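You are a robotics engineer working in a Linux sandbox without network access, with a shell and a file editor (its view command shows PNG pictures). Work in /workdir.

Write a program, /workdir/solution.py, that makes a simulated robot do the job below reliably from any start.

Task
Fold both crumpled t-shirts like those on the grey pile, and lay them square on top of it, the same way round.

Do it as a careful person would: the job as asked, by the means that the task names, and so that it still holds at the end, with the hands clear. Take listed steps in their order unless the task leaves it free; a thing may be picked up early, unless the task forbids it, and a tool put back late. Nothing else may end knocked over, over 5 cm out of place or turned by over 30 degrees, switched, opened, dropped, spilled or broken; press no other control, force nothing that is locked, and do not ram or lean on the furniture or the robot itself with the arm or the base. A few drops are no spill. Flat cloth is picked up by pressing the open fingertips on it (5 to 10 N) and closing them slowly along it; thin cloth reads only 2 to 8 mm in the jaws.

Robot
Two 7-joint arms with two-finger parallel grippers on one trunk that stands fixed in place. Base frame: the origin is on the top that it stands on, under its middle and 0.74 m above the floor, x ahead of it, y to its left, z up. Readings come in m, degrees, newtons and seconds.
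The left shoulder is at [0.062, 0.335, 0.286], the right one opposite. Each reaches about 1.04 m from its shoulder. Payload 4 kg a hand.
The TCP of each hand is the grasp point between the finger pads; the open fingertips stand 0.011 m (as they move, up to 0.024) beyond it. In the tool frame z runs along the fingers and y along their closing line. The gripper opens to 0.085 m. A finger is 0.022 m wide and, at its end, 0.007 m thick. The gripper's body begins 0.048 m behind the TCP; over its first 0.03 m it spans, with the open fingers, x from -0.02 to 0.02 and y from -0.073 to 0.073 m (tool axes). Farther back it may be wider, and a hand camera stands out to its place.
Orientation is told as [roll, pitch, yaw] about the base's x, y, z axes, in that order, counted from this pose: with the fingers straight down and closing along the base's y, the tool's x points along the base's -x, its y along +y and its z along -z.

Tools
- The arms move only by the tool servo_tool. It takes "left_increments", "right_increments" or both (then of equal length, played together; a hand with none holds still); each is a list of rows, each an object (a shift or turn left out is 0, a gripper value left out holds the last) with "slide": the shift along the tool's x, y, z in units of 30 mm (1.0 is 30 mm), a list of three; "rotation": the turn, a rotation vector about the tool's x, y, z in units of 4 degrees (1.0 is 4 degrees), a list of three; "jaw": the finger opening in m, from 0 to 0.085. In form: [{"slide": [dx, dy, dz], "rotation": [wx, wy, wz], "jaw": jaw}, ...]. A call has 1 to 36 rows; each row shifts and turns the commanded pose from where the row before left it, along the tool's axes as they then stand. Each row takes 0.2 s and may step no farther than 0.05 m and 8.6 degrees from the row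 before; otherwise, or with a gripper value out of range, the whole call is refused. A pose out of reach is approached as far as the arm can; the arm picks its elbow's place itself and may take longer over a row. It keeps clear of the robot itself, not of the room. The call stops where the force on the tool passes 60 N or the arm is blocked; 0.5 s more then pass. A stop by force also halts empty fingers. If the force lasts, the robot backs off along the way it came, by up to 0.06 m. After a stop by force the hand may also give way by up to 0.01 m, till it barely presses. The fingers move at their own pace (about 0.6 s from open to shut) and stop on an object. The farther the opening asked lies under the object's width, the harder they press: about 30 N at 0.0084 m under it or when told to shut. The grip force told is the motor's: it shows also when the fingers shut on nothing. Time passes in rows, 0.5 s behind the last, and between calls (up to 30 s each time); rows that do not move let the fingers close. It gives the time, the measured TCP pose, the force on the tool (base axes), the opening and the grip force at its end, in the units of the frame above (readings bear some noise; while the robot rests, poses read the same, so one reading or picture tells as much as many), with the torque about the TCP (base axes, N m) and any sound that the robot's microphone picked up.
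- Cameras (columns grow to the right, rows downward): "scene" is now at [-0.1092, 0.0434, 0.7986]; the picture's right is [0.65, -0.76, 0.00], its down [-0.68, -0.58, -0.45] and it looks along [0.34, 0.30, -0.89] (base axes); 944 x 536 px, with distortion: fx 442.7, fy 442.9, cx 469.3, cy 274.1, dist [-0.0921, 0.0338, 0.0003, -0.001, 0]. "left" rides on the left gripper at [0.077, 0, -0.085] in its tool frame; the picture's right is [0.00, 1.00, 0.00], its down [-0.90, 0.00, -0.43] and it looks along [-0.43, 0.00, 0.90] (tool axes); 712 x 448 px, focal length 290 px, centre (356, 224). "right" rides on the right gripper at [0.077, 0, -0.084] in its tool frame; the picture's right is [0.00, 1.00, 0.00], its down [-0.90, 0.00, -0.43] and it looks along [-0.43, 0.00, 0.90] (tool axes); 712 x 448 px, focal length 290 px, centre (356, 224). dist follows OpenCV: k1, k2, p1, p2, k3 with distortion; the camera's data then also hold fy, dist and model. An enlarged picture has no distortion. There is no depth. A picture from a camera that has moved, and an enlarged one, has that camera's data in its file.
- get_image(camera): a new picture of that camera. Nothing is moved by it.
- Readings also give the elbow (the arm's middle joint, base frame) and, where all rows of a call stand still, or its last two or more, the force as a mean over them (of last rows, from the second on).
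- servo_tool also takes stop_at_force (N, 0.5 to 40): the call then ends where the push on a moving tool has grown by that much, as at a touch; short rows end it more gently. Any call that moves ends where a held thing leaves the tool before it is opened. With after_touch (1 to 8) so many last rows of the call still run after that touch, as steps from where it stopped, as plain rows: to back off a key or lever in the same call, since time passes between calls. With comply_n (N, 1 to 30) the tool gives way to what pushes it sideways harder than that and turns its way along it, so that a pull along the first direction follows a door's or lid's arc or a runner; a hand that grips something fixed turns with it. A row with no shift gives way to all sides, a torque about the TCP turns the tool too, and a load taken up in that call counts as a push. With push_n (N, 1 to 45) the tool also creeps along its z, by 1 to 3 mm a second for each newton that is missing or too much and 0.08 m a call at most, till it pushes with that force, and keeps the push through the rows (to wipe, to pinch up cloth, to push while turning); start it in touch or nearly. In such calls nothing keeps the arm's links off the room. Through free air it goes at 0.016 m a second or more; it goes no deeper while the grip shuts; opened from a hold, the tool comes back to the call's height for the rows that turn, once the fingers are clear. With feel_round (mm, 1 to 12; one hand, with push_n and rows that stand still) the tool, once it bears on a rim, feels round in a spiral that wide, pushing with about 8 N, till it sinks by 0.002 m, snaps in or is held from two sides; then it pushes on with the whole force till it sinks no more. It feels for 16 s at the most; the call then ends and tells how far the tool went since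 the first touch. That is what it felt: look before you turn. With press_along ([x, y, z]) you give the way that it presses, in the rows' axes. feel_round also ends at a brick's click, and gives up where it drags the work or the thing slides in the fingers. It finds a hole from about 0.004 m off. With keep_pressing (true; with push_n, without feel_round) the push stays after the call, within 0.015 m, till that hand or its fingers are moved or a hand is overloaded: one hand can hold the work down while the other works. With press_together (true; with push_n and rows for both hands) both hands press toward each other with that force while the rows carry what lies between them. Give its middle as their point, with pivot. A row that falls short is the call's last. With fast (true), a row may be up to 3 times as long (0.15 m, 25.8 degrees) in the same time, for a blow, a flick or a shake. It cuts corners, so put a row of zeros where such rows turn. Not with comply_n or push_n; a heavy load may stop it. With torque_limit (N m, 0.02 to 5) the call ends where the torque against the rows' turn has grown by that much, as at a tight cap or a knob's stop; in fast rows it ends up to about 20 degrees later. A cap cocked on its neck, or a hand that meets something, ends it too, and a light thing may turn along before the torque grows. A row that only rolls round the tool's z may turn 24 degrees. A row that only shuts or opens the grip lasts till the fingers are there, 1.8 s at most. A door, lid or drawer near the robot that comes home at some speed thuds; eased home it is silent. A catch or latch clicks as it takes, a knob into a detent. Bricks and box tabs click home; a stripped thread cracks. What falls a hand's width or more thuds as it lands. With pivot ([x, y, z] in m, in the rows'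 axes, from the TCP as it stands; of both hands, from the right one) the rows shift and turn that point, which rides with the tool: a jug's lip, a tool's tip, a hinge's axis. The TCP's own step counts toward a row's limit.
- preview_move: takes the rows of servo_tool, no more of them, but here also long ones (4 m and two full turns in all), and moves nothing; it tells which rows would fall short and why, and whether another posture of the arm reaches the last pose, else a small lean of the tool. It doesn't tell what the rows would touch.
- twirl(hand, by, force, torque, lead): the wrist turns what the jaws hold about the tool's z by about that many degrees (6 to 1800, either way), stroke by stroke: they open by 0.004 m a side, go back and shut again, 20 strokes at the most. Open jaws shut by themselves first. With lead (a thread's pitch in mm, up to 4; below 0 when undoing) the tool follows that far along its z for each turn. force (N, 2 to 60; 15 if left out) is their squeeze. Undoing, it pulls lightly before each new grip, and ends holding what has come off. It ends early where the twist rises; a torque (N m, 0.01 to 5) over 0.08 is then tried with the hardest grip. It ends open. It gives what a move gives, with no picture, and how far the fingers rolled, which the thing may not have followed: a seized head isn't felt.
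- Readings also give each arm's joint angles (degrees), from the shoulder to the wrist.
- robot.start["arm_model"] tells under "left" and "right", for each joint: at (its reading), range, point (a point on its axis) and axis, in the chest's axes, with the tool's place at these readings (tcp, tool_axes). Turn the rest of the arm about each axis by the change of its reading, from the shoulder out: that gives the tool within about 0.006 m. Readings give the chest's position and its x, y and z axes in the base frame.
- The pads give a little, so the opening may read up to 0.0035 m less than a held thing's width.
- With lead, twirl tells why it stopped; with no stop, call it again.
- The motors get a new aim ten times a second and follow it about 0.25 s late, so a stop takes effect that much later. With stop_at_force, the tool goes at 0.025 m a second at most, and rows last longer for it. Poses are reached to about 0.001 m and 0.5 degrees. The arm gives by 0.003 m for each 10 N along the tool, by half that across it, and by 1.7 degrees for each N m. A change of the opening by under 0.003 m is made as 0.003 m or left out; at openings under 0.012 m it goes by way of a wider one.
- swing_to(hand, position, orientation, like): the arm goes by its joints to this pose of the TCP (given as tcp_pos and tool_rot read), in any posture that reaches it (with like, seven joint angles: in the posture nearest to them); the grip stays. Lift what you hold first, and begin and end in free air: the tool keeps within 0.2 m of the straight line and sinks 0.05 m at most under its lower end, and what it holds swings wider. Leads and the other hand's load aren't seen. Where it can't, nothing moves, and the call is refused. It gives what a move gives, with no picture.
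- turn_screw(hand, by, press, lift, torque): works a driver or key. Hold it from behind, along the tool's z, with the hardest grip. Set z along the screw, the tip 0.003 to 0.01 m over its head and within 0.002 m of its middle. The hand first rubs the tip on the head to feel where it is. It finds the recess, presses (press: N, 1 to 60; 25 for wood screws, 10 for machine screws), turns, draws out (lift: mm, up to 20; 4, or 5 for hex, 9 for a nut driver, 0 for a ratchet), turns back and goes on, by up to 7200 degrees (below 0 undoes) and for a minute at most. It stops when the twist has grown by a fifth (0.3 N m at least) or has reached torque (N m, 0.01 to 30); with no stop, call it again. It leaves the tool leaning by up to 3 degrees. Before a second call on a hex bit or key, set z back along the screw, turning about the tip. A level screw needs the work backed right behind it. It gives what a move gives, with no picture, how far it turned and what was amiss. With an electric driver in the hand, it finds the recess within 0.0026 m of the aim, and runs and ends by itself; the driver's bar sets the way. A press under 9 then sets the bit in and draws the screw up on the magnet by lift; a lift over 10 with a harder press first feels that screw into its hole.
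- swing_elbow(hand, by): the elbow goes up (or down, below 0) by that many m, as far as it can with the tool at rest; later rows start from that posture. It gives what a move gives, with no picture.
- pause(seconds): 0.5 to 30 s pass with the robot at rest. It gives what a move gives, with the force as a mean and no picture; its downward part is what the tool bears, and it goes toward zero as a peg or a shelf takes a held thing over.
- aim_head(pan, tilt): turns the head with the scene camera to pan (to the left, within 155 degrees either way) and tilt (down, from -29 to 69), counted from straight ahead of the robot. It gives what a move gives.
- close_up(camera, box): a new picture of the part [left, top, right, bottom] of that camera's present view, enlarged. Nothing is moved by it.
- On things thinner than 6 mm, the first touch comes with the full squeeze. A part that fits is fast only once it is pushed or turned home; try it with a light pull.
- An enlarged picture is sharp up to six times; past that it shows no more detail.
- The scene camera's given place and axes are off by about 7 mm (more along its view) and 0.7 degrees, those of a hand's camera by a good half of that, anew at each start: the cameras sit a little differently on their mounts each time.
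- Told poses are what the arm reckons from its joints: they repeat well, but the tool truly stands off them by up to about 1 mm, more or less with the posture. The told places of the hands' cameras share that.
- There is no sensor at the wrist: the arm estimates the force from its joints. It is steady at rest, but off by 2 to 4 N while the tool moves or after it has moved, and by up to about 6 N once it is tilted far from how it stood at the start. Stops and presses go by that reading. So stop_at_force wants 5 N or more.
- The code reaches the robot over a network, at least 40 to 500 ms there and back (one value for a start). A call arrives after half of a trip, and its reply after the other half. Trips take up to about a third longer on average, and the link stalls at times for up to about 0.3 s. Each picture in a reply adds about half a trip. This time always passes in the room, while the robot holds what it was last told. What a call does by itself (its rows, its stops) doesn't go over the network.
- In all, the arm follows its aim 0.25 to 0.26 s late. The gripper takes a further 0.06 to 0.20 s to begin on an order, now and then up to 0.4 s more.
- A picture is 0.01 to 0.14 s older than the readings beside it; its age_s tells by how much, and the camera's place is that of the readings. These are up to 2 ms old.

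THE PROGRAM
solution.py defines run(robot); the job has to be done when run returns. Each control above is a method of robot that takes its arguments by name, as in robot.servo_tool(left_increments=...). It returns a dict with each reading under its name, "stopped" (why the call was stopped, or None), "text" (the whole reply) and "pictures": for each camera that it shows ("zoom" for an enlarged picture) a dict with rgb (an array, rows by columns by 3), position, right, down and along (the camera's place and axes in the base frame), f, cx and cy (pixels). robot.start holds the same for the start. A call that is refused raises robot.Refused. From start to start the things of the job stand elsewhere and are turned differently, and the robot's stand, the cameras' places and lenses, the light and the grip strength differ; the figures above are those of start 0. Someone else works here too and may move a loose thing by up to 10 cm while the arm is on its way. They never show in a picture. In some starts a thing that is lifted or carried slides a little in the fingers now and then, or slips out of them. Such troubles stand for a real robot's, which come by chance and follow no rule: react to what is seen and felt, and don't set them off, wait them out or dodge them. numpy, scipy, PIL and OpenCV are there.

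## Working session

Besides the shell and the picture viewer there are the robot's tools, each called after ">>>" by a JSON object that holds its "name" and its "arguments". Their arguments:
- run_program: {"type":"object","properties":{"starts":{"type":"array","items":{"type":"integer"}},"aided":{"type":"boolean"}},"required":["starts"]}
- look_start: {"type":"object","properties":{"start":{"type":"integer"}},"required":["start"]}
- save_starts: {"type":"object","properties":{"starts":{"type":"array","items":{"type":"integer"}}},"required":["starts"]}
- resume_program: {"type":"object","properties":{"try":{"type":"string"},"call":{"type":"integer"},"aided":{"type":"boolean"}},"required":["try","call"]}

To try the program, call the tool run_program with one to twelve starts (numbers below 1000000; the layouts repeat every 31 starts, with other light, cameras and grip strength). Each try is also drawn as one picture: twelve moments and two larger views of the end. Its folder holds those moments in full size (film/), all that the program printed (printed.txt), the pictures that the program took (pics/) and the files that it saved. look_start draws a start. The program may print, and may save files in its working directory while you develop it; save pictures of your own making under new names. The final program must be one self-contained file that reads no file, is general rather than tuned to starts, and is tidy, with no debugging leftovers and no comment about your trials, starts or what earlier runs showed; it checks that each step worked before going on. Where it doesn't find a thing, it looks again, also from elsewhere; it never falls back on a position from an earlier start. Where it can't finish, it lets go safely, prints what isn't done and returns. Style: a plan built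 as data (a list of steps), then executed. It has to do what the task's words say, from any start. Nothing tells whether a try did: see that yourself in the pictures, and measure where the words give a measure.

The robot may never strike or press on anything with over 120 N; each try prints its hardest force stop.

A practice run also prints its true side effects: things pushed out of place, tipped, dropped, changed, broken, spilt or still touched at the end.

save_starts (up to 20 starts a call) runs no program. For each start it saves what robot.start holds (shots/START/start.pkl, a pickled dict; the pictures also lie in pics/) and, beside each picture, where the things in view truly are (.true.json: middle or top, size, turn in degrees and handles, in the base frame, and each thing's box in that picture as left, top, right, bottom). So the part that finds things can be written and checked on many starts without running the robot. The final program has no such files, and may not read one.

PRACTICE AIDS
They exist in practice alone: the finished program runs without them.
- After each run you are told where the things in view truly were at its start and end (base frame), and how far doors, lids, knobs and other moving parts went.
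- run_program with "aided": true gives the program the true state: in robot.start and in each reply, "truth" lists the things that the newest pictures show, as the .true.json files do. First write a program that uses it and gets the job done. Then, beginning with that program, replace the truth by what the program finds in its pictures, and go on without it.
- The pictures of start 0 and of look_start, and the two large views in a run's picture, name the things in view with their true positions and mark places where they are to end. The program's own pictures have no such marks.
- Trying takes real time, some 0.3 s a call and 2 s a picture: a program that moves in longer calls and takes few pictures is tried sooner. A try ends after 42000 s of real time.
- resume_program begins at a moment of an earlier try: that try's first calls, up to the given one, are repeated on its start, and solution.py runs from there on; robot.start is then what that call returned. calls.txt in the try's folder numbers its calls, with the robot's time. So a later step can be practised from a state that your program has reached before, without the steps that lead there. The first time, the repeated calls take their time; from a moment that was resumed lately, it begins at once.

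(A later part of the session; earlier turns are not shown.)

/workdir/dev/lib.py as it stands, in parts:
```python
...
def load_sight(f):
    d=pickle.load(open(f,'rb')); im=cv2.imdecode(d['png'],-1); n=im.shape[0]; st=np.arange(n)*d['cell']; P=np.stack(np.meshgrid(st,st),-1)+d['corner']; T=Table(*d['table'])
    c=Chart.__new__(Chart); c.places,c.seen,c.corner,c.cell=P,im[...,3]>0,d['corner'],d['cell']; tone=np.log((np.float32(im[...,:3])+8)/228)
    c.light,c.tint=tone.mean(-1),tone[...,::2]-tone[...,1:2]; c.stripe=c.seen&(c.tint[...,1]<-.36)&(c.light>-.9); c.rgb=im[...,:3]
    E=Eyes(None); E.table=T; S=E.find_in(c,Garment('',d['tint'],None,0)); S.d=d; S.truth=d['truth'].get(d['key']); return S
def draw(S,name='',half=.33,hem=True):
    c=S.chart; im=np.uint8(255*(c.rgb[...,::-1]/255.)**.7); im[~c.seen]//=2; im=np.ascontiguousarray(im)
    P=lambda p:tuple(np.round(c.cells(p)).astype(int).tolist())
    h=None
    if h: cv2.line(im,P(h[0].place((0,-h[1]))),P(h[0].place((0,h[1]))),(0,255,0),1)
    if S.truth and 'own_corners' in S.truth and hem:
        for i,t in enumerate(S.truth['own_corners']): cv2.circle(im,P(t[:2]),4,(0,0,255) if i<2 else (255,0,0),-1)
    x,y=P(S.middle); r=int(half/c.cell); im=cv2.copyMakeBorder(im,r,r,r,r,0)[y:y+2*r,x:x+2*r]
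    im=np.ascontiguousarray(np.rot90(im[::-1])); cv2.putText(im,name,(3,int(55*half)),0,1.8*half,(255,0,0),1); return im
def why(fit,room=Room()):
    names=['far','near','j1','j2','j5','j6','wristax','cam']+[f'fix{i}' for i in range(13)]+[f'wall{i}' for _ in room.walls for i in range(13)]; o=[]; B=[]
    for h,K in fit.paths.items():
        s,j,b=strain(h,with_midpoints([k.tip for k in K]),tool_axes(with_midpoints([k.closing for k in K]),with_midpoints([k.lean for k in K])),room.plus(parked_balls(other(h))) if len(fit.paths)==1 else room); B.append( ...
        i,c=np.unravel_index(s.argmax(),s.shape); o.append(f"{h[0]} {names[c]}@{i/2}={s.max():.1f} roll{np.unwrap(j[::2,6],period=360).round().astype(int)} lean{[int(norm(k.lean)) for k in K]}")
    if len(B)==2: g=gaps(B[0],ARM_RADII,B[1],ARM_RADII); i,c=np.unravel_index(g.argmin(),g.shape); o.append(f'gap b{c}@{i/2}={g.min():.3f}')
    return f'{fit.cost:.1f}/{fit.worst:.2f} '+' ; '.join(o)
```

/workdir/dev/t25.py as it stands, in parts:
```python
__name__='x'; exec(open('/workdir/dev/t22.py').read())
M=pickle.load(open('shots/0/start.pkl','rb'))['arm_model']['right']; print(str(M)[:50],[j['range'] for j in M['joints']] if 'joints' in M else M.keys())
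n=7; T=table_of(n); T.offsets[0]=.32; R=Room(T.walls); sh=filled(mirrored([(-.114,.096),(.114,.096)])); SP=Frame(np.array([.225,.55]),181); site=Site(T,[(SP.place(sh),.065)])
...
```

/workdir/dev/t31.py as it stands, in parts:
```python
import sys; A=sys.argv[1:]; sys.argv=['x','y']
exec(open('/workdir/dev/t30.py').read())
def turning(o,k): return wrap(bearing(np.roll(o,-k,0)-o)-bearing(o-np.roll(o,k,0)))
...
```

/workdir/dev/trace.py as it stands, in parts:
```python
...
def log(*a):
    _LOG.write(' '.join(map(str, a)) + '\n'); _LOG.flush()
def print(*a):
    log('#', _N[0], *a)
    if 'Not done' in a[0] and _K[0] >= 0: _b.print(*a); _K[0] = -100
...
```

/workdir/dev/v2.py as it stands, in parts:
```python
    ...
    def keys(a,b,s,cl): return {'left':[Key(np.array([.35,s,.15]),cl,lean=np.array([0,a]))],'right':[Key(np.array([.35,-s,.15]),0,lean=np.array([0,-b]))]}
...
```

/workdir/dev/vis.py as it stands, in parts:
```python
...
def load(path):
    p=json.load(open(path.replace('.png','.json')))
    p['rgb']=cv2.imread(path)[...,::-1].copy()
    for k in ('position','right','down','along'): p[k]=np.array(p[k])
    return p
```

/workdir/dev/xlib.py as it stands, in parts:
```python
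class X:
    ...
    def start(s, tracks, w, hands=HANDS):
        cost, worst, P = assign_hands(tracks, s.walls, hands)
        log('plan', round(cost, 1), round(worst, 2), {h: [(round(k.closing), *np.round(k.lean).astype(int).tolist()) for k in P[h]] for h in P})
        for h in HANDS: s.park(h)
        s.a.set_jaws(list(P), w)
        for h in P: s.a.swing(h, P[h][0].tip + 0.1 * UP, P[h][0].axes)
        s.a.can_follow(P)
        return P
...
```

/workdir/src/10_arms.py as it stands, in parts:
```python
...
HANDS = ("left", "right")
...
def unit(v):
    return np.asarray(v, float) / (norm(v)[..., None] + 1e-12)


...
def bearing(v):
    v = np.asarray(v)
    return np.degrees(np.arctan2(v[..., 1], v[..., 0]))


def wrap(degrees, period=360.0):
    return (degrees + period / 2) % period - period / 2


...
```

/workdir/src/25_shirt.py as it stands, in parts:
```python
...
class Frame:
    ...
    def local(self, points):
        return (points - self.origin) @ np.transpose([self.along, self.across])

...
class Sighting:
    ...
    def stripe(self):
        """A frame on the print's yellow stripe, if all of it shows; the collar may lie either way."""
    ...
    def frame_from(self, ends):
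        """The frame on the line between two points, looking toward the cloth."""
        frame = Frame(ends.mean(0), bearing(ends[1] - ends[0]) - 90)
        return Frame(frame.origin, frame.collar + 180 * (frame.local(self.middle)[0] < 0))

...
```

View /workdir/dev/a.png

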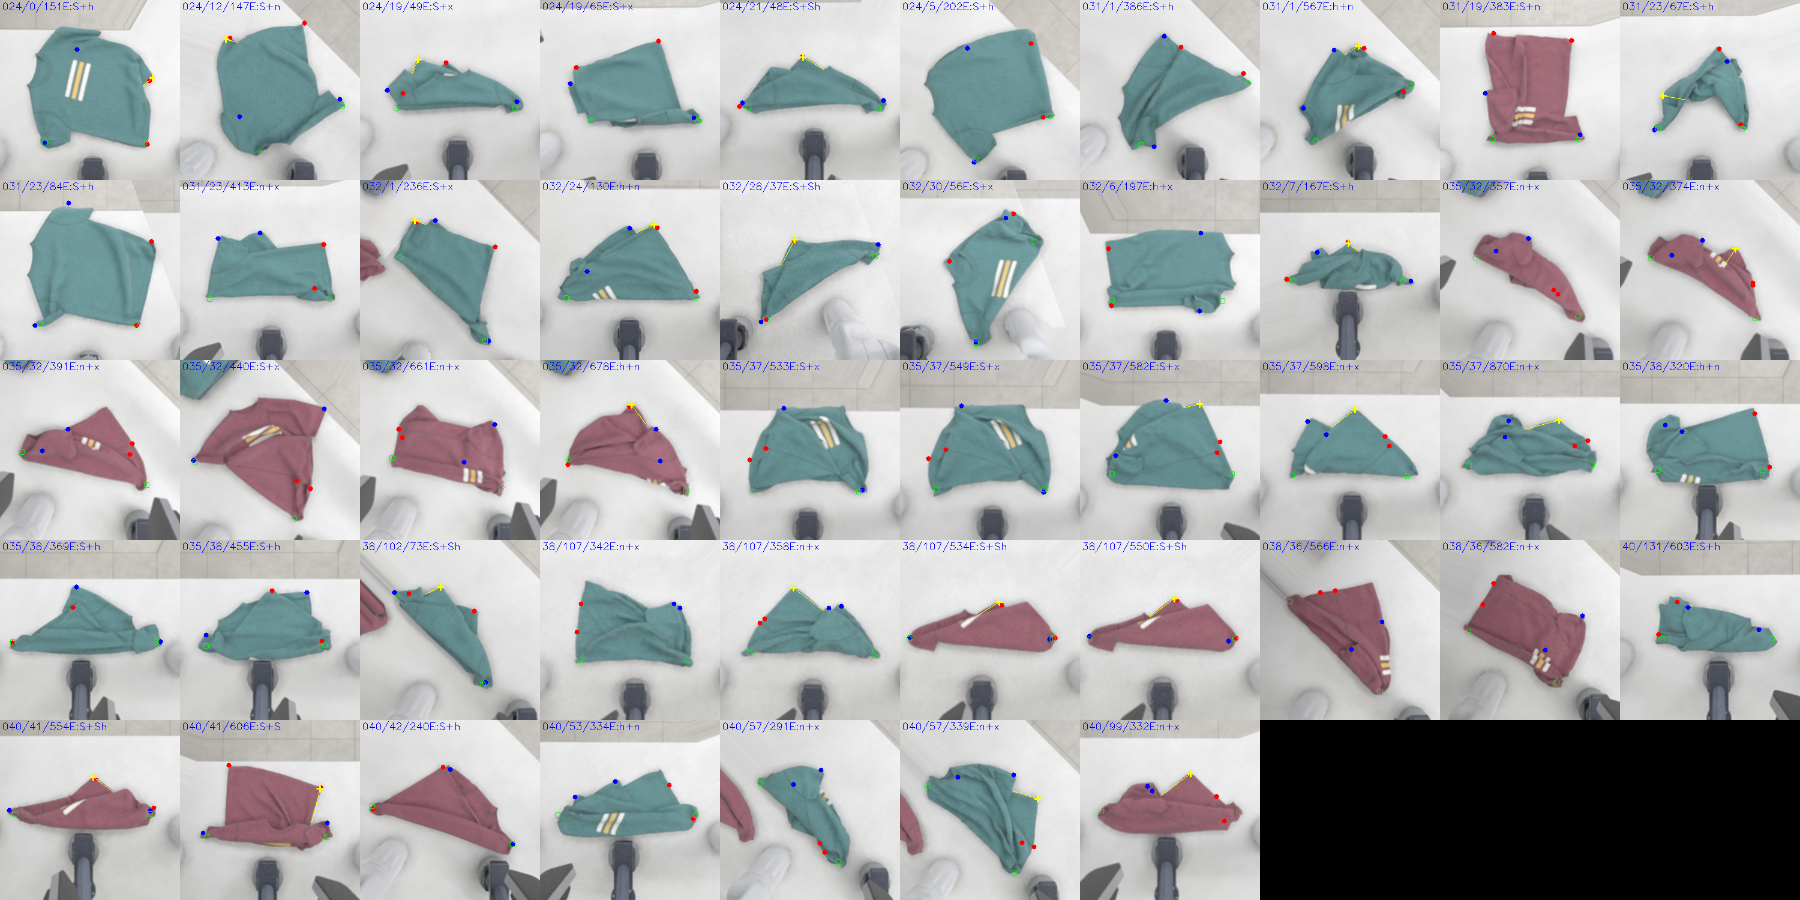

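```bash
cd /workdir && export OMP_NUM_THREADS=1 && cat > dev/t35.py <<'E'
import sys; A=sys.argv[1:]; sys.argv=['x','y']
exec(open('/workdir/dev/t30.py').read())
for k,g in itertools.groupby(R,lambda r:(r['name'].rsplit('/',1)[0],r['key'])):
    if any(k[0].zfill(7).split('/')[0].endswith(a) for a in A): print(*k,' '.join((r['kind'] if r['mv'] in('haul','ends') else {'hem':'M'}.get(r['mv'],'S')).replace(':','')+'*'*int(r['ok']) for r in g))
E
python3 dev/t35.py 38 39 40 | cut -c1-230
```

```text
38/102 red HS
38/102 tea HS ES+Sh Hh ES+h ES+S* M
38/102 red ES+S* M S M
38/103 red HS
38/103 tea HS ES+S* Hh Eh+x HS ES+S* M
38/103 red HSh ES+Sh ES+h ES+S* M S ES+S ES+Sh ES+Sh HS ES+S* ES+h HS ES+S* M
38/103 tea Hx
38/103 red En+x En+x En+x Hx En+x En+x En+x Hx Hh
38/107 red HS
38/107 tea HS ES+S M Hx En+x Hh Eh+n Eh+n Eh+n Hn Eh+n En+x En+x Hx ES+x HS ES+S* M
38/107 red HSh ES+Sh ES+Sh Hh ES+h ES+S* M S M
38/109 red HS
38/109 tea HS ES+h ES+S* M
38/109 red ES+S* M S M
038/31 red HS
038/31 tea HS ES+Sh Hx Hx Eh+n En+x HS ES+S* M
038/31 red HSh ES+h ES+S* M S M
038/36 red HS
038/36 tea HS ES+Sh ES+Sh ES+Sh HSh ES+h ES+S* M S M
038/36 red ES+S* M S Hh ES+h ES+S* M S M
038/36 tea Hx
038/36 red En+x En+x En+x HS ES+h ES+S* M
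038/37 red Hn
038/37 tea HS ES+S* ES+h Hx Eh+x ES+h ES+h Hh ES+h ES+h ES+h Hh ES+h ES+h ES+h ES+h ES+S* M S ES+Sh ES+Sh ES+Sh Hn Hh ES+h ES+h ES+h HS ES+h ES+S* Hh Hn Eh+n Ehh+n ES+h
038/38 red HS
038/38 tea HS ES+S* Hh ES+h HS ES+S* M
038/44 red HS
038/44 tea HS ES+S* Hh ES+h HS ES+h ES+S* M
038/44 red HS ES+Sh Hh ES+h Hn Eh+n Eh+n ES+h HS ES+S* M S Hh ES+h Hh ES+S* M S M
038/51 red HS
038/51 tea HS ES+S* M
038/51 red HSh ES+Sh Hh Eh+n Hh ES+h ES+S* M S M
038/58 tea HS ES+S* M S M
038/58 red HS ES+S* M S M Eh+n HS ES+h ES+S* M
038/61 tea HS ES+S* M Hx En+x Hx ES+x Hx Hn En+x Hn En+x En+x Hx Hx ES+h ES+h Eh+n Hx En+x En+x Hn En+x En+x En+x Hx En+x En+x ES+h Hn Eh+n ES+h Hh
039/68 red Hn Hn
039/68 tea HS ES+S* M S
039/69 red Hn
039/69 tea HS ES+S* M S M
039/75 red Hn
039/75 tea HS ES+S* M S
40/131 red Hn
40/131 tea HS ES+S* M S M Eh+n Eh+n Hh ES+h ES+S* M S M S M S M Eh+n ES+h HS ES+x Hh ES+h ES+h
040/33 tea HS ES+S* M
040/33 red HS ES+S* M S M
040/34 red HS
040/34 tea HS ES+S M
040/34 red Hh Eh+n Eh+n Hh En+x Eh+n Hx En+x En+x Hx En+x En+x Hx ES+x HS ES+S* M
040/35 red HS
040/35 tea HS ES+h ES+S* M S M Eh+n HS Hx HS ES+S* M S M
040/35 red ES+Sh Hn Ehh+n HS ES+S* M
040/41 red HS
040/41 tea HS ES+S* M S M Hx Eh+n Hn En+x Hx ES+h HS ES+h ES+S* M S M
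040/41 red HSh ES+Sh Hh ES+h ES+S
040/42 red HS
040/42 tea HS ES+S* M
040/42 red ES+Sh Hh ES+h HSh Hh Hx Hn Eh+n Eh+n Hh ES+x ES+S* M S ES+S*
040/42 tea Hx
040/42 red En+x Hx En+x
040/49 tea HS ES+S* M
040/49 red HS ES+S* M S M
040/53 red HS
040/53 tea HS ES+S* M S M Hn Eh+n Hx ES+h Hh Eh+n Eh+n Hh Eh+n HS ES+h ES+S* M
040/53 red HSh ES+Sh Hx Hh ES+h ES+S* M
040/57 red HS
040/57 tea HS ES+S* M Hx Hn En+x Hx En+x Hx Hn En+x En+x Hx En+x HS ES+h ES+S* M S
040/57 red Hh ES+h ES+S* M S ES+S* M
040/60 red HS
040/60 tea HS ES+h ES+S* M
040/60 red HSh ES+Sh Hh Eh+x ES+h Hh ES+h ES+S* M S M
040/92 tea HS ES+S* M
040/92 red HS ES+S* M S M
040/99 red Hn
040/99 tea HS ES+S* M S M
040/99 red Hx En+x Hn En+x Hn En+x Hx En+x HS ES+Sh Hh
```

```bash
cd /workdir && export OMP_NUM_THREADS=1 && cat dev/t6.py && python3 dev/t6.py '040*' | cut -c1-220
```

```text
exec(open('/workdir/dev/lib.py').read())
import re; ims=[]
I=lambda v:' '.join('%3d'%round(x) for x in v)
def slen(S):
    p=S.chart.places[S.chart.stripe&S.patch]; return np.sqrt(12*np.linalg.eigvalsh(np.cov(p.T))[1])*1000 if len(p)>9 else 0
for d in [f for g in sys.argv[1:] for f in sorted(glob.glob('/workdir/runs/'+g))]:
    L=open(d+'/log.txt').read(); fs=sorted(glob.glob(d+'/s*.pkl'))
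    for m in re.finditer(r'^# (\d+) r\d+ stack \[\(',L,re.M):
      n=int(m[1]); v=re.findall(r'^# V (.*)',L[:m.start()],re.M)[-1:]
      for f in [f for f in fs if int(f[-8:-4])>n+8][:1]:
        S=load_sight(f); T=S.truth
        S0=next(s for s in (load_sight(g) for g in fs[::-1] if int(g[-8:-4])<=n) if s.d['key']==S.d['key']); B=S0.body(); lv=(.03,.1,.192,.262,.33,.36)
        if B is None or S.stripe() is None: print(d.split('start')[1],n,'?'); continue
        w0=(S0.half_widths(B,1,lv)+S0.half_widths(B,-1,lv))*1000
        F,lo,hi=S.packet(); o=F.local(S.outline)*1000; rect=cv2.minAreaRect(np.float32(o))[1]
        w=[np.ptp(o[np.abs(o[:,0]-a)<4,1]) if (np.abs(o[:,0]-a)<4).any() else 0 for a in(-40,0,40,80,110)]
        s=f"{d.split('start')[1]:>3}/{n} {''.join(v)} strip {I(w0)} s{slen(S0):.0f} | pack {I(w)} s{slen(S):.0f} rect {I(sorted(rect))} fill {cv2.contourArea(np.float32(o))/np.prod(rect):.2f}"
        if T and 'fol' in S.d['truth']:
            G=S.d['truth'].get('top',S.d['truth']['fol']); P=Frame(np.array(G['centre'][:2]),G['yaw']+90); o=P.local(S.outline)*1000
            s+=f" x {I([o[:,0].min(),o[:,0].max()])} y {I([o[:,1].min(),o[:,1].max()])} a{wrap(F.collar-P.collar):.0f} z{T['top_z']*1000:.0f}"
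        print(s); ims+=[draw(S0,s[:20],.25,False),draw(S,s[:20],.17,False)]
sheet(ims,8,230)
 33/142  strip 177 179 175 174 174 175 s111 | pack 182 196 204 212 212 s128 rect 212 231 fill 0.87 x -111 120 y -119  95 a1 z80
 33/300  strip 174 171 163 152 147 139 s110 | pack 168 171 181 188 178 s120 rect 189 219 fill 0.88 x -108 111 y -104  85 a-2 z109
 34/188  strip 167 163 157 158 160 160 s114 | pack 164 179 195 207 208 s119 rect 209 226 fill 0.85 x -117 110 y -109  99 a2 z88
 34/576  strip 170 175 169 165 167 167 s112 | pack 168 173 185 187 181 s120 rect 188 208 fill 0.89 x -112 101 y -90  99 a2 z106
 35/445  strip 178 178 176 174 178 175 s112 | pack 173 189 199 200 191 s122 rect 203 220 fill 0.88 x -109 111 y -100 103 a-0 z79
 35/627  strip 172 165 162 157 158 159 s113 | pack 163 174 185 200 202 s122 rect 202 211 fill 0.84 x -110 102 y -103  99 a3 z104
 41/221  strip 171 166 164 161 163 160 s110 | pack 172 184 201 211 202 s122 rect 212 224 fill 0.85 x -105 120 y -129  86 a-4 z74
 41/519  strip 172 167 164 161 163 163 s108 | pack 172 179 190 193 196 s119 rect 197 219 fill 0.88 x -108 112 y -116  82 a0 z81
 42/168  strip 176 174 168 160 158 157 s109 | pack 156 158 163 165 168 s109 rect 177 430 fill 0.91 x -117 313 y 266 451 a179 z29
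 42/184  strip 177 174 167 160 159 157 s109 | pack 173 178 194 208 209 s117 rect 210 228 fill 0.84 x -117 112 y -113  97 a0 z79
 42/530  strip 173 170 165 158 151 151 s116 | pack 170 182 200 211 188 s123 rect 210 210 fill 0.85 x -103 108 y -122  88 a-2 z107
 49/143  strip 178 172 167 162 162 163 s115 | pack 174 180 190 196 188 s126 rect 197 228 fill 0.90 x -112 116 y -99  97 a1 z78
 49/308  strip 175 179 176 172 174 176 s114 | pack 176 184 198 203 200 s122 rect 204 216 fill 0.88 x -111 106 y -105 100 a0 z106
 53/227  strip 167 164 163 156 152 148 s112 | pack 162 172 189 202 198 s124 rect 206 219 fill 0.83 x -114 105 y -120  86 a1 z86
 53/537  strip 172 163 157 154 156 152 s112 | pack 168 183 196 204 200 s120 rect 204 217 fill 0.88 x -113 106 y -113  91 a1 z83
 57/179  strip 165 171 168 160 158 157 s108 | pack 156 158 163 166 167 s108 rect 169 426 fill 0.92 x -173 251 y 278 450 a-180 z36
 57/195  strip 165 169 168 159 156 155 s108 | pack 177 182 207 209 200 s125 rect 214 231 fill 0.84 x -125 109 y -115 102 a1 z83
 57/573  strip 169 166 158 154 160 158 s103 | pack 173 176 194 198 184 s116 rect 201 229 fill 0.86 x -122 110 y -103  98 a1 z89
 60/190  strip 168 172 169 166 166 167 s113 | pack 169 184 198 208 209 s126 rect 209 231 fill 0.87 x -116 118 y -107 104 a-1 z81
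 60/451  strip 170 167 165 163 162 164 s111 | pack 170 179 192 197 184 s122 rect 199 216 fill 0.87 x -113 105 y -103  96 a3 z105
 92/143  strip 165 169 165 167 171 169 s110 | pack 172 184 198 207 206 s120 rect 209 224 fill 0.86 x -114 112 y -102 106 a2 z83
 92/303  strip 164 172 176 178 180 182 s114 | pack 178 188 201 210 206 s114 rect 211 212 fill 0.86 x -111 104 y -102 110 a3 z112
 99/218  strip 174 173 169 167 168 166 s117 | pack 178 190 201 197 193 s125 rect 204 226 fill 0.87 x -111 114 y -113  92 a2 z81
```

View /workdir/dev/a.png

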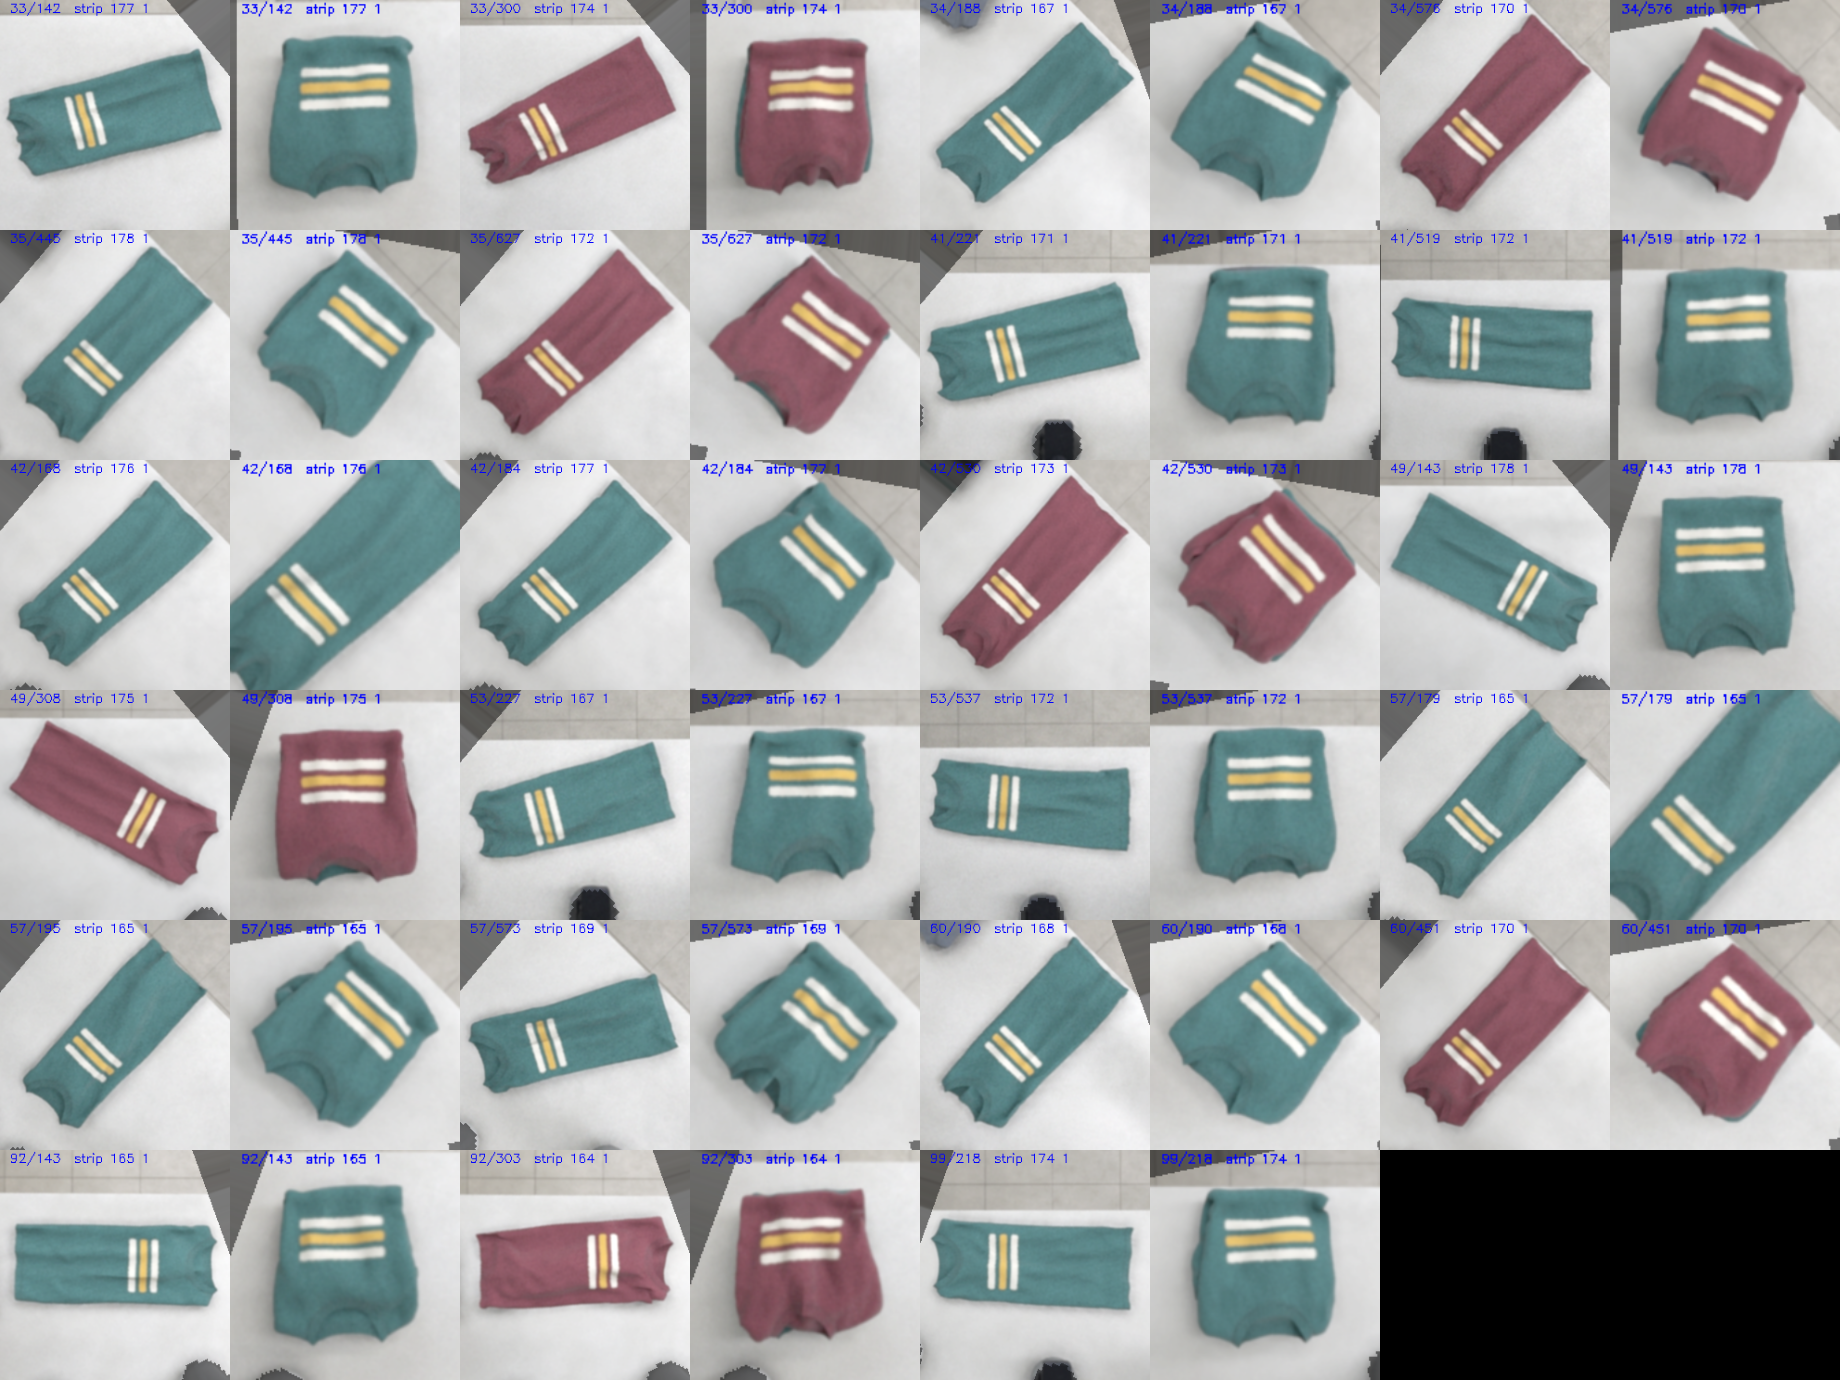

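```bash
cd /workdir && export OMP_NUM_THREADS=1 && grep -n -A22 '^# 221 ' runs/040_start41/log.txt | cut -c1-250; head -c 1500 runs/040_start41/calls.txt; ls runs/040_start41 | grep -v pkl
```

```text
252:# 221 r5116 stack [('lr', 8.3, 0.3)]
253-[222] swing_t r3/5119 t682.0  l0: [0.501 0.33  0.3  ] F[0 2 0] w0.0852 q[-2 18 -2 81  1 80  0]
254-[223] servo_t r1/5120 t683.2  l1: [0.501 0.33  0.3  ] F[0 2 1] w0.0552 q[-2 18 -2 81  1 80  0] r1: [ 0.5  -0.33  0.3 ] F[-1 -1  0] w0.0547 q[ 1 18  1 82 -1 80  1]
255-[224] swing_t r2/5122 t686.1  l0: [0.256 0.046 0.158] F[ 1  2 -1] w0.0552 q[ 37  25   0 106 -20  66 -40]
256-[225] swing_t r4/5126 t692.4  r0: [0.174 0.026 0.159] F[ 0 -1  2] w0.0547 q[ 87  15  -2 120  28  44 -96]
257-[226] preview r0/5126 tNone 
258-[227] get_ima r1/5127 tNone 
259-[228] get_ima r1/5128 tNone 
260-[229] servo_t r1/5129 t694.6  l4: [0.256 0.045 0.028] F[1 2 0] w0.0552 q[ 35  40  -3 112 -25  47 -31] r4: [0.174 0.026 0.028] F[-1  0  1] w0.0547 q[  94   33    8  128   42   20 -113]
261-[230] servo_t r183/5312 t703.8  l14: [0.256 0.046 0.028] F[ 1  2 -2] w0.0077 q[ 35  40  -3 112 -24  47 -31] r14: [0.175 0.026 0.027] F[0 1 1] w0.0077 q[  93   33    8  128   42   19 -112]
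262-[231] servo_t r152/5464 t712.5  l36: [0.099 0.594 0.285] F[ 1  1 -1] w0.0072 q[-22  -3  58 108   2  79 -11] r36: [0.102 0.499 0.285] F[0 2 2] w0.0053 q[ 68  56 -29  38  -7  56  17]
263-[232] servo_t r93/5558 t717.0  l19: [0.328 0.602 0.061] F[0 2 2] w0.0077 q[-21  38  43 111 -37  53  -6] r19: [0.331 0.506 0.061] F[-3  1  3] w0.0053 q[ 63  71 -18  38   4  39  26]
264-[233] servo_t r48/5606 t719.6  l7: [0.34  0.602 0.111] F[ 2  2 -1] w0.0257 q[-18  33  46 107 -32  60 -12] r7: [0.342 0.506 0.11 ] F[1 0 2] w0.0259 q[ 62  69 -18  33   3  45  26]
265-[234] servo_t r1/5607 t720.9  l3: [0.328 0.602 0.221] F[0 1 0] w0.0257 q[-10  21  52 101 -20  72 -23] r3: [0.33  0.505 0.22 ] F[0 1 1] w0.0259 q[ 65  58 -14  38   6  45  21]
266-[235] swing_t r3/5610 t724.8  r0: [ 0.5  -0.33  0.3 ] F[0 0 0] w0.0259 q[ 0 18  1 82  0 80  1]
267-[236] servo_t r1/5611 t726.2  l1: [0.328 0.602 0.22 ] F[0 2 0] w0.0852 q[-11  21  52 101 -20  72 -23]
268-[237] swing_t r4/5614 t731.2  l0: [0.207 0.581 0.332] F[1 1 0] w0.0852 q[-53  -2  15 100  -7  84  58]
269-[238] get_ima r1/5615 tNone 
270-  sight tea [0.24 0.56] 0 [[[0.169, 0.509, 0.045], [0.171, 0.635, 0.044], [0.168, 0.576, 0.044], [0.191, 0.526, 0.054]], [0.129, 0.559, 0.035], 0.3, 0.074]
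271-# 238 Setback in 'check the first shirt on the pile': the first shirt does not match the pile's edges
272-[239] servo_t r1/5616 t732.4  l1: [0.207 0.581 0.332] F[1 1 0] w0.0852 q[-53  -2  15 100  -7  84  58] r1: [ 0.5  -0.33  0.3 ] F[0 0 0] w0.0259 q[ 0 18  1 82  0 80  1]
273-[240] swing_t r3/5618 t736.2  l0: [0.5  0.33 0.3 ] F[0 2 0] w0.0852 q[ 0 18  0 82  0 80  0]
274-[241] swing_t r4/5622 t741.8  l0: [-0.095  0.573  0.48 ] F[ 3  2 -1] w0.0852 q[-106   -4    4   75   11  107  -76]
1 2.2 s aim_head
2 2.3 s get_image
3 6.5 s aim_head
4 6.6 s get_image
5 8.8 s aim_head
6 8.9 s get_image
7 11.4 s aim_head
8 11.5 s get_image
9 13.4 s aim_head
10 13.6 s get_image
11 21.6 s swing_to
12 29.8 s swing_to
13 29.9 s get_image
14 35.4 s swing_to
15 35.6 s get_image
16 41.0 s swing_to
17 41.1 s get_image
18 53.4 s swing_to
19 53.6 s get_image
20 65.9 s swing_to
21 66.1 s get_image
22 72.5 s swing_to
23 78.8 s swing_to
24 79.0 s get_image
25 90.9 s swing_to
26 91.0 s get_image
27 103.0 s swing_to
28 103.2 s get_image
29 109.6 s swing_to
30 113.8 s swing_to
31 113.9 s get_image
32 151.1 s swing_to
33 151.3 s get_image
34 156.7 s swing_to
35 157.9 s servo_tool
36 163.6 s swing_to
37 163.8 s preview_move
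38 163.9 s get_image
39 165.5 s servo_tool
40 174.0 s servo_tool
41 181.8 s servo_tool
42 184.1 s servo_tool
43 188.8 s servo_tool
44 191.1 s servo_tool
45 192.3 s servo_tool
46 193.8 s servo_tool
47 201.6 s swing_to
48 201.8 s get_image
49 206.0 s swing_to
50 206.2 s get_image
51 211.2 s swing_to
52 212.4 s servo_tool
53 215.3 s swing_to
54 215.5 s preview_move
55 215.6 s get_image
56 217.2 s servo_tool
57 221.5 s servo_tool
58 228.3 s servo_tool
59 231.8 s swing_to
60 237.5 s servo_tool
61 239.9 s servo_tool
62 241.2 s servo_tool
63 244.3 s swing_to
64 248.1 s swing_to
65 248.3 s get_image
66 249.8 s swing_to
67 250.0 s get_image
68 268.6 s swing_to
69 270.1 s servo_tool
70 273.9 s swing_to
71 277.0 s swing_to
72 277.2 s preview_move
73 277.4 s get_image
74 277.6 s gecalls.txt
end.jpg
end.pk
film
film.png
log.txt
pics
printed.txt
solution.py
```

```bash
cd /workdir && export OMP_NUM_THREADS=1 && cat > dev/t36.py <<'E'
exec(open('/workdir/dev/lib.py').read())
import re
AM=pickle.load(open('/workdir/shots/0/start.pkl','rb'))['arm_model']
def fk(h,q):
    M=AM[h]; R=np.eye(3)
    for j,a in zip(M['joints'],q): R=R@Rotation.from_rotvec(np.array(j['axis'])*np.radians(a-j['at'])).as_matrix()
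    return R@np.array(M['tool_axes']).T
I=lambda v:' '.join('%4d'%round(x) for x in v); X=[]
for d in [f for g in sys.argv[1:] for f in sorted(glob.glob('/workdir/runs/'+g))]:
    L=open(d+'/log.txt').read(); fs=sorted(glob.glob(d+'/s*.pkl'))
    for m in re.finditer(r'^# (\d+) r\d+ stack \[\(',L,re.M):
      n=int(m[1]); part=L[m.end():].split('  sight')[0]
      if 'Setback' in part or ' l7:' not in part: continue
      ls=[l for l in part.split('\n') if 'servo_t' in l]; i=max(k for k,l in enumerate(ls) if ' l7:' in l and 'w0.02' in l)
      def pq(l): return [(np.array(p.split(),float),np.array(q.split(),float),float(w)) for p,w,q in re.findall(r'[lr]\d+: \[([^\]]*)\] F\[[^\]]*\] w(\S+) q\[([^\]]*)\]',l)]
      E=pq(ls[i-1]); G=pq(next(l for l in ls if ' l14:' in l))
      f=[f for f in fs if int(f[-8:-4])>n+8][:1]
      if not f: continue
      S=load_sight(f[0]); T=S.truth
      if S.stripe() is None: continue
      F=S.frame_from(np.array([e[0][:2] for e in E])); o=F.local(S.outline)*1000
      def leans(E):
          u=unit(E[0][0]-E[1][0]); return [np.degrees(np.arcsin(fk(h,e[1])[:,2]@u)) for h,e in zip(HANDS,E)]
      sg=np.sign(F.local(E[0][0][:2])[1]); c=[sg*(lambda v:(v.min()+v.max())/2)(o[np.abs(o[:,0]-a)<4,1]) for a in(0,60,110,150)]
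      turn=wrap(bearing(E[0][0]-E[1][0])-bearing(G[0][0]-G[1][0]))
      tr=sg*F.local(np.array(T['own_corners']+[T['neck']])[:,:2])[:,1]*1000 if T else np.zeros(5); P=S.d['truth'].get('top',S.d['truth'].get('fol')); pc=sg*F.local(np.array(P['centre'][:2]))[1]*1000 if P else 0
      print(f"{d[-11:].split('/')[-1].replace('_start','/'):>8}/{n} {S.d['key']} c{I(c)} hem{(tr[0]+tr[1])/2:4.0f} neck{tr[4]:4.0f} pile{pc:4.0f} | point0{I(leans(G))} point1{I(leans(E))} turn{turn:4.0f} w{I([e[2]*1e4 for e in E])}")
      X.append([c[0],c[3],(tr[0]+tr[1])/2,tr[4],np.mean(leans(G)),np.mean(leans(E)),turn,(E[0][2]-E[1][2])*1e3])
X=np.array(X); print(np.corrcoef(X.T)[:4].round(2)); A=np.c_[X[:,4:],np.ones(len(X))]
for k in range(4): w=np.linalg.lstsq(A,X[:,k],rcond=None)[0]; print(w,X[:,k].mean(),X[:,k].std(),(X[:,k]-A@w).std())
E
python3 -c "
import pickle;print(str(pickle.load(open('/workdir/shots/0/start.pkl','rb'))['arm_model']['left'])[:200], pickle.load(open('/workdir/shots/0/start.pkl','rb'))['arm_model']['left'].keys())"; python3 dev/t36.py '038*' '040*'
```

```text
{'at': [25.49, 14.42, 59.92, 91.35, -12.57, 81.44, -144.49], 'range': [[-175.0, 175.0], [-126.0, 126.0], [-175.0, 175.0], [2.0, 145.0], [-175.0, 175.0], [-117.0, 117.0], [-175.0, 175.0]], 'point': [[0 dict_keys(['at', 'range', 'point', 'axis', 'slides', 'tcp', 'tool_axes'])Traceback (most recent call last):
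  File "/workdir/dev/t36.py", line 27, in <module>
    print(f"{d[-11:].split('/')[-1].replace('_start','/'):>8}/{n} {S.d['key']} c{I(c)} hem{(tr[0]+tr[1])/2:4.0f} neck{tr[4]:4.0f} pile{pc:4.0f} | point0{I(leans(G))} point1{I(leans(E))} turn{turn:4.0f} w{I([e[2]*1e4 for e in E])}")
                                                                                                                                                           ~~~~~^^^
  File "/workdir/dev/t36.py", line 23, in leans
    u=unit(E[0][0]-E[1][0]); return [np.degrees(np.arcsin(fk(h,e[1])[:,2]@u)) for h,e in zip(HANDS,E)]
                                                          ~~^^^^^^^^
  File "/workdir/dev/t36.py", line 6, in fk
    for j,a in zip(M['joints'],q): R=R@Rotation.from_rotvec(np.array(j['axis'])*np.radians(a-j['at'])).as_matrix()
                   ~^^^^^^^^^^
KeyError: 'joints'
```

```bash
cd /workdir && export OMP_NUM_THREADS=1 && sed -i "s/for j,a in zip(M\['joints'\],q): .*/for ax,a0,a in zip(M['axis'],M['at'],q): R=R@Rotation.from_rotvec(np.array(ax)*np.radians(a-a0)).as_matrix()/" dev/t36.py && python3 dev/t36.py '038*' '040*'
```

```text
  38/102/222 tea c   1    7   11   12 hem  20 neck  16 pile   0 | point0 -23   21 point1  -9   34 turn   1 w  55   84
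  38/102/357 red c   1    4   10    9 hem  17 neck  13 pile  -2 | point0 -23   21 point1  -9   35 turn   0 w  65   79
  38/103/240 tea c   1    5    4    4 hem   6 neck  -3 pile   1 | point0 -23   21 point1  -8   36 turn  97 w  64   68
  38/103/562 red c   4    9   15   19 hem  36 neck  23 pile   1 | point0 -22   21 point1  -8   37 turn  93 w  55   77
  38/107/193 tea c  -1   -3   -9   -5 hem -46 neck -17 pile  -1 | point0 -28   16 point1 -16   27 turn  79 w  37   71
  38/107/499 tea c   1    3    5    8 hem  19 neck  -8 pile   1 | point0 -26   16 point1 -17   26 turn  84 w  71   69
  38/107/715 red c   4    3    3    4 hem  -4 neck  -8 pile   2 | point0 -27   16 point1 -17   27 turn  82 w  71   71
  38/109/202 tea c   1    9    7    1 hem  33 neck   0 pile   1 | point0 -26   17 point1 -10   33 turn  15 w  72   72
  38/109/345 red c   0    4    4    3 hem  15 neck  -2 pile  -1 | point0 -24   19 point1  -9   34 turn  11 w  67   43
  038/31/264 tea c  -1    3    3   -2 hem  21 neck   9 pile  -2 | point0 -27   16 point1 -15   30 turn  79 w  59   49
  038/31/435 red c  -2    0    4    9 hem  11 neck   8 pile  -3 | point0 -28   16 point1 -14   29 turn  76 w  77   63
  038/36/290 tea c   0    8   13   16 hem  32 neck  13 pile   0 | point0 -23   21 point1 -13   30 turn   7 w  65   85
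  038/36/511 red c   1    8   15   20 hem  26 neck  18 pile   1 | point0 -23   21 point1 -11   32 turn  -6 w  68   68
  038/36/716 red c   3    6    7    2 hem  19 neck   8 pile  -0 | point0 -23   20 point1 -12   31 turn   3 w  68   71
  038/38/265 tea c   4    5    4    3 hem  21 neck  -6 pile  -6 | point0 -21   22 point1  -8   36 turn  97 w  72   72
  038/44/256 tea c  -1    3    3    3 hem  22 neck  -8 pile  -2 | point0 -23   21 point1 -10   35 turn  96 w  81   53
  038/44/659 red c  -3    1    7    9 hem  24 neck  -6 pile   1 | point0 -24   20 point1 -10   34 turn  80 w  71   56
  038/51/170 tea c  -1    1    2    5 hem   1 neck  -2 pile  -3 | point0 -26   17 point1 -17   26 turn  79 w  80   61
  038/51/405 red c   1    7   10   12 hem  36 neck   6 pile  -3 | point0 -31   12 point1 -16   28 turn  63 w  76   80
  038/58/173 tea c   0    1    0    0 hem -22 neck   7 pile   0 | point0 -21   23 point1 -22   22 turn -85 w  68   58
  038/58/453 red c  -2   -3   -5   -4 hem  -3 neck   5 pile  -2 | point0 -21   21 point1 -21   23 turn -91 w  68   61
  038/61/139 tea c  -2   -3  -10   -5 hem -41 neck  16 pile  -0 | point0 -20   24 point1 -17   26 turn -89 w  73   76
  040/33/142 tea c  -1    7   11   11 hem   3 neck   7 pile  -1 | point0 -27   15 point1 -15   30 turn  77 w  56   56
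  040/33/300 red c   0    5    7   11 hem  29 neck   5 pile  -1 | point0 -32   12 point1 -15   29 turn  66 w  65   52
  040/34/188 tea c   0    4    6    7 hem  12 neck   3 pile   1 | point0 -20   24 point1  -7   36 turn  22 w  59   32
  040/34/576 red c  -1    0   -1   -1 hem   7 neck   4 pile   3 | point0 -23   20 point1  -6   38 turn  16 w  79   72
  040/35/445 tea c  -1    3    1   -3 hem  10 neck  -5 pile   2 | point0 -22   21 point1 -12   32 turn   3 w  80   77
  040/35/627 red c   0    1    0    4 hem  10 neck  -6 pile   2 | point0 -23   21 point1 -12   30 turn   7 w  77   53
  040/41/221 tea c   2    7   15   17 hem  23 neck  11 pile  -4 | point0 -26   17 point1  -8   35 turn  78 w  77   53
  040/41/519 tea c   2    7   12   13 hem  33 neck  12 pile  -4 | point0 -24   20 point1  -6   39 turn  98 w  79   48
  040/42/184 tea c   4    4    8    9 hem  21 neck   8 pile   1 | point0 -23   20 point1 -12   32 turn   4 w  70   78
  040/42/530 red c   1   13   18   18 hem  40 neck  18 pile   1 | point0 -21   23 point1 -12   32 turn  -1 w  70   56
  040/49/143 tea c   1    0   -2    0 hem -14 neck  -2 pile  -3 | point0 -20   24 point1 -16   27 turn -59 w  60   60
  040/49/308 red c   3    3   -1    0 hem -14 neck   4 pile  -3 | point0 -21   23 point1 -17   27 turn -59 w  57   73
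  040/53/227 tea c   6    7   11   16 hem  14 neck   3 pile  -4 | point0 -24   20 point1  -7   37 turn  76 w  55   37
  040/53/537 tea c   2    8    7    6 hem  17 neck   0 pile  -5 | point0 -23   22 point1  -7   37 turn  96 w  80   69
  040/57/195 tea c   0    7    8    1 hem  33 neck  -2 pile   1 | point0 -25   20 point1 -15   28 turn  -0 w  65   53
  040/57/573 tea c  -1    1    5    5 hem  14 neck -11 pile   1 | point0 -23   20 point1 -11   32 turn  32 w  71   65
  040/60/190 tea c  -1    3    1    2 hem  10 neck  16 pile   0 | point0 -22   22 point1  -8   36 turn   1 w  76   73
  040/60/451 red c   4    5    3    1 hem  27 neck  -2 pile  -0 | point0 -23   21 point1  -7   36 turn  -0 w  67   73
  040/92/143 tea c  -1    0    1    4 hem  -6 neck   6 pile   3 | point0 -20   24 point1 -16   27 turn -86 w  75   73
  040/92/303 red c   2    3   -1   -3 hem  16 neck  20 pile   1 | point0 -19   24 point1 -16   27 turn -92 w  35   35
  040/99/218 tea c   3    7    6    6 hem  10 neck  -3 pile  -4 | point0 -23   21 point1  -7   36 turn  94 w  81   49
[[ 1.    0.33  0.29  0.12  0.07  0.33  0.19 -0.1 ]
 [ 0.33  1.    0.6   0.42 -0.23  0.37  0.41  0.05]
 [ 0.29  0.6   1.    0.27 -0.21  0.5   0.36  0.22]
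 [ 0.12  0.42  0.27  1.    0.22  0.08 -0.34 -0.17]]
[ 0.096  0.12   0.006 -0.248 -0.227] 0.8096479025221776 1.9202073902131997 1.7661943067893306
[-0.479  0.556  0.015 -0.24  -0.811] 5.739978260216182 6.623419347975333 5.811821792009982
[ -2.629   2.766  -0.061   1.472 -18.24 ] 12.477964551827192 18.671358365383355 15.106690920689648
[-0.732  0.976 -0.101 -0.751 -3.881] 3.924147635155103 9.196275426681733 8.09875632685368
```

```bash
cd /workdir && export OMP_NUM_THREADS=1 && cat dev/v6.py | head -50; python3 dev/t6.py '032*' | cut -c1-220
```

```text
def variant(robot):
    i=[6,7,13,5,28,30,23,0,1,19,9,24].index(start_no(robot)); _LIMIT[0]=7000; s0=Job.spread
    def spread(self,index):
        global FOLD_AT_SHOULDER,FOLD_AT_HEM,TUCK_PULL,TUCK_TWISTS,STACK_ARCH,STACK_PULL
        t,k=(i+index)%3,(i//3+index)%2 if i>1 else 0
        FOLD_AT_SHOULDER,FOLD_AT_HEM,TUCK_PULL,TUCK_TWISTS=[(.074,.088,0,(0,90)),(.07,.084,.01,(0,90)),(.076,.088,0,(90,0))][t]
        STACK_ARCH,STACK_PULL=[(44,.005),(52,.009)][k]; log('#','V',f'T{t}K{k}'); return s0(self,index)
    Job.spread=spread; _run0(robot)
  0/170 T1K0 strip 173 160 149 141 136 133 s111 | pack 151 167 180 187 193 s123 rect 193 217 fill 0.85 x -115 106 y -95  97 a5 z87
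 23/140 T0K0 strip 177 172 167 159 153 147 s112 | pack 166 178 186 198 194 s118 rect 198 228 fill 0.86 x -105 126 y -105  93 a2 z80
 28/165 T1K1 strip 175 176 168 158 154 152 s110 | pack 170 177 194 189 170 s119 rect 195 217 fill 0.86 x -99 119 y -97  98 a1 z88
```

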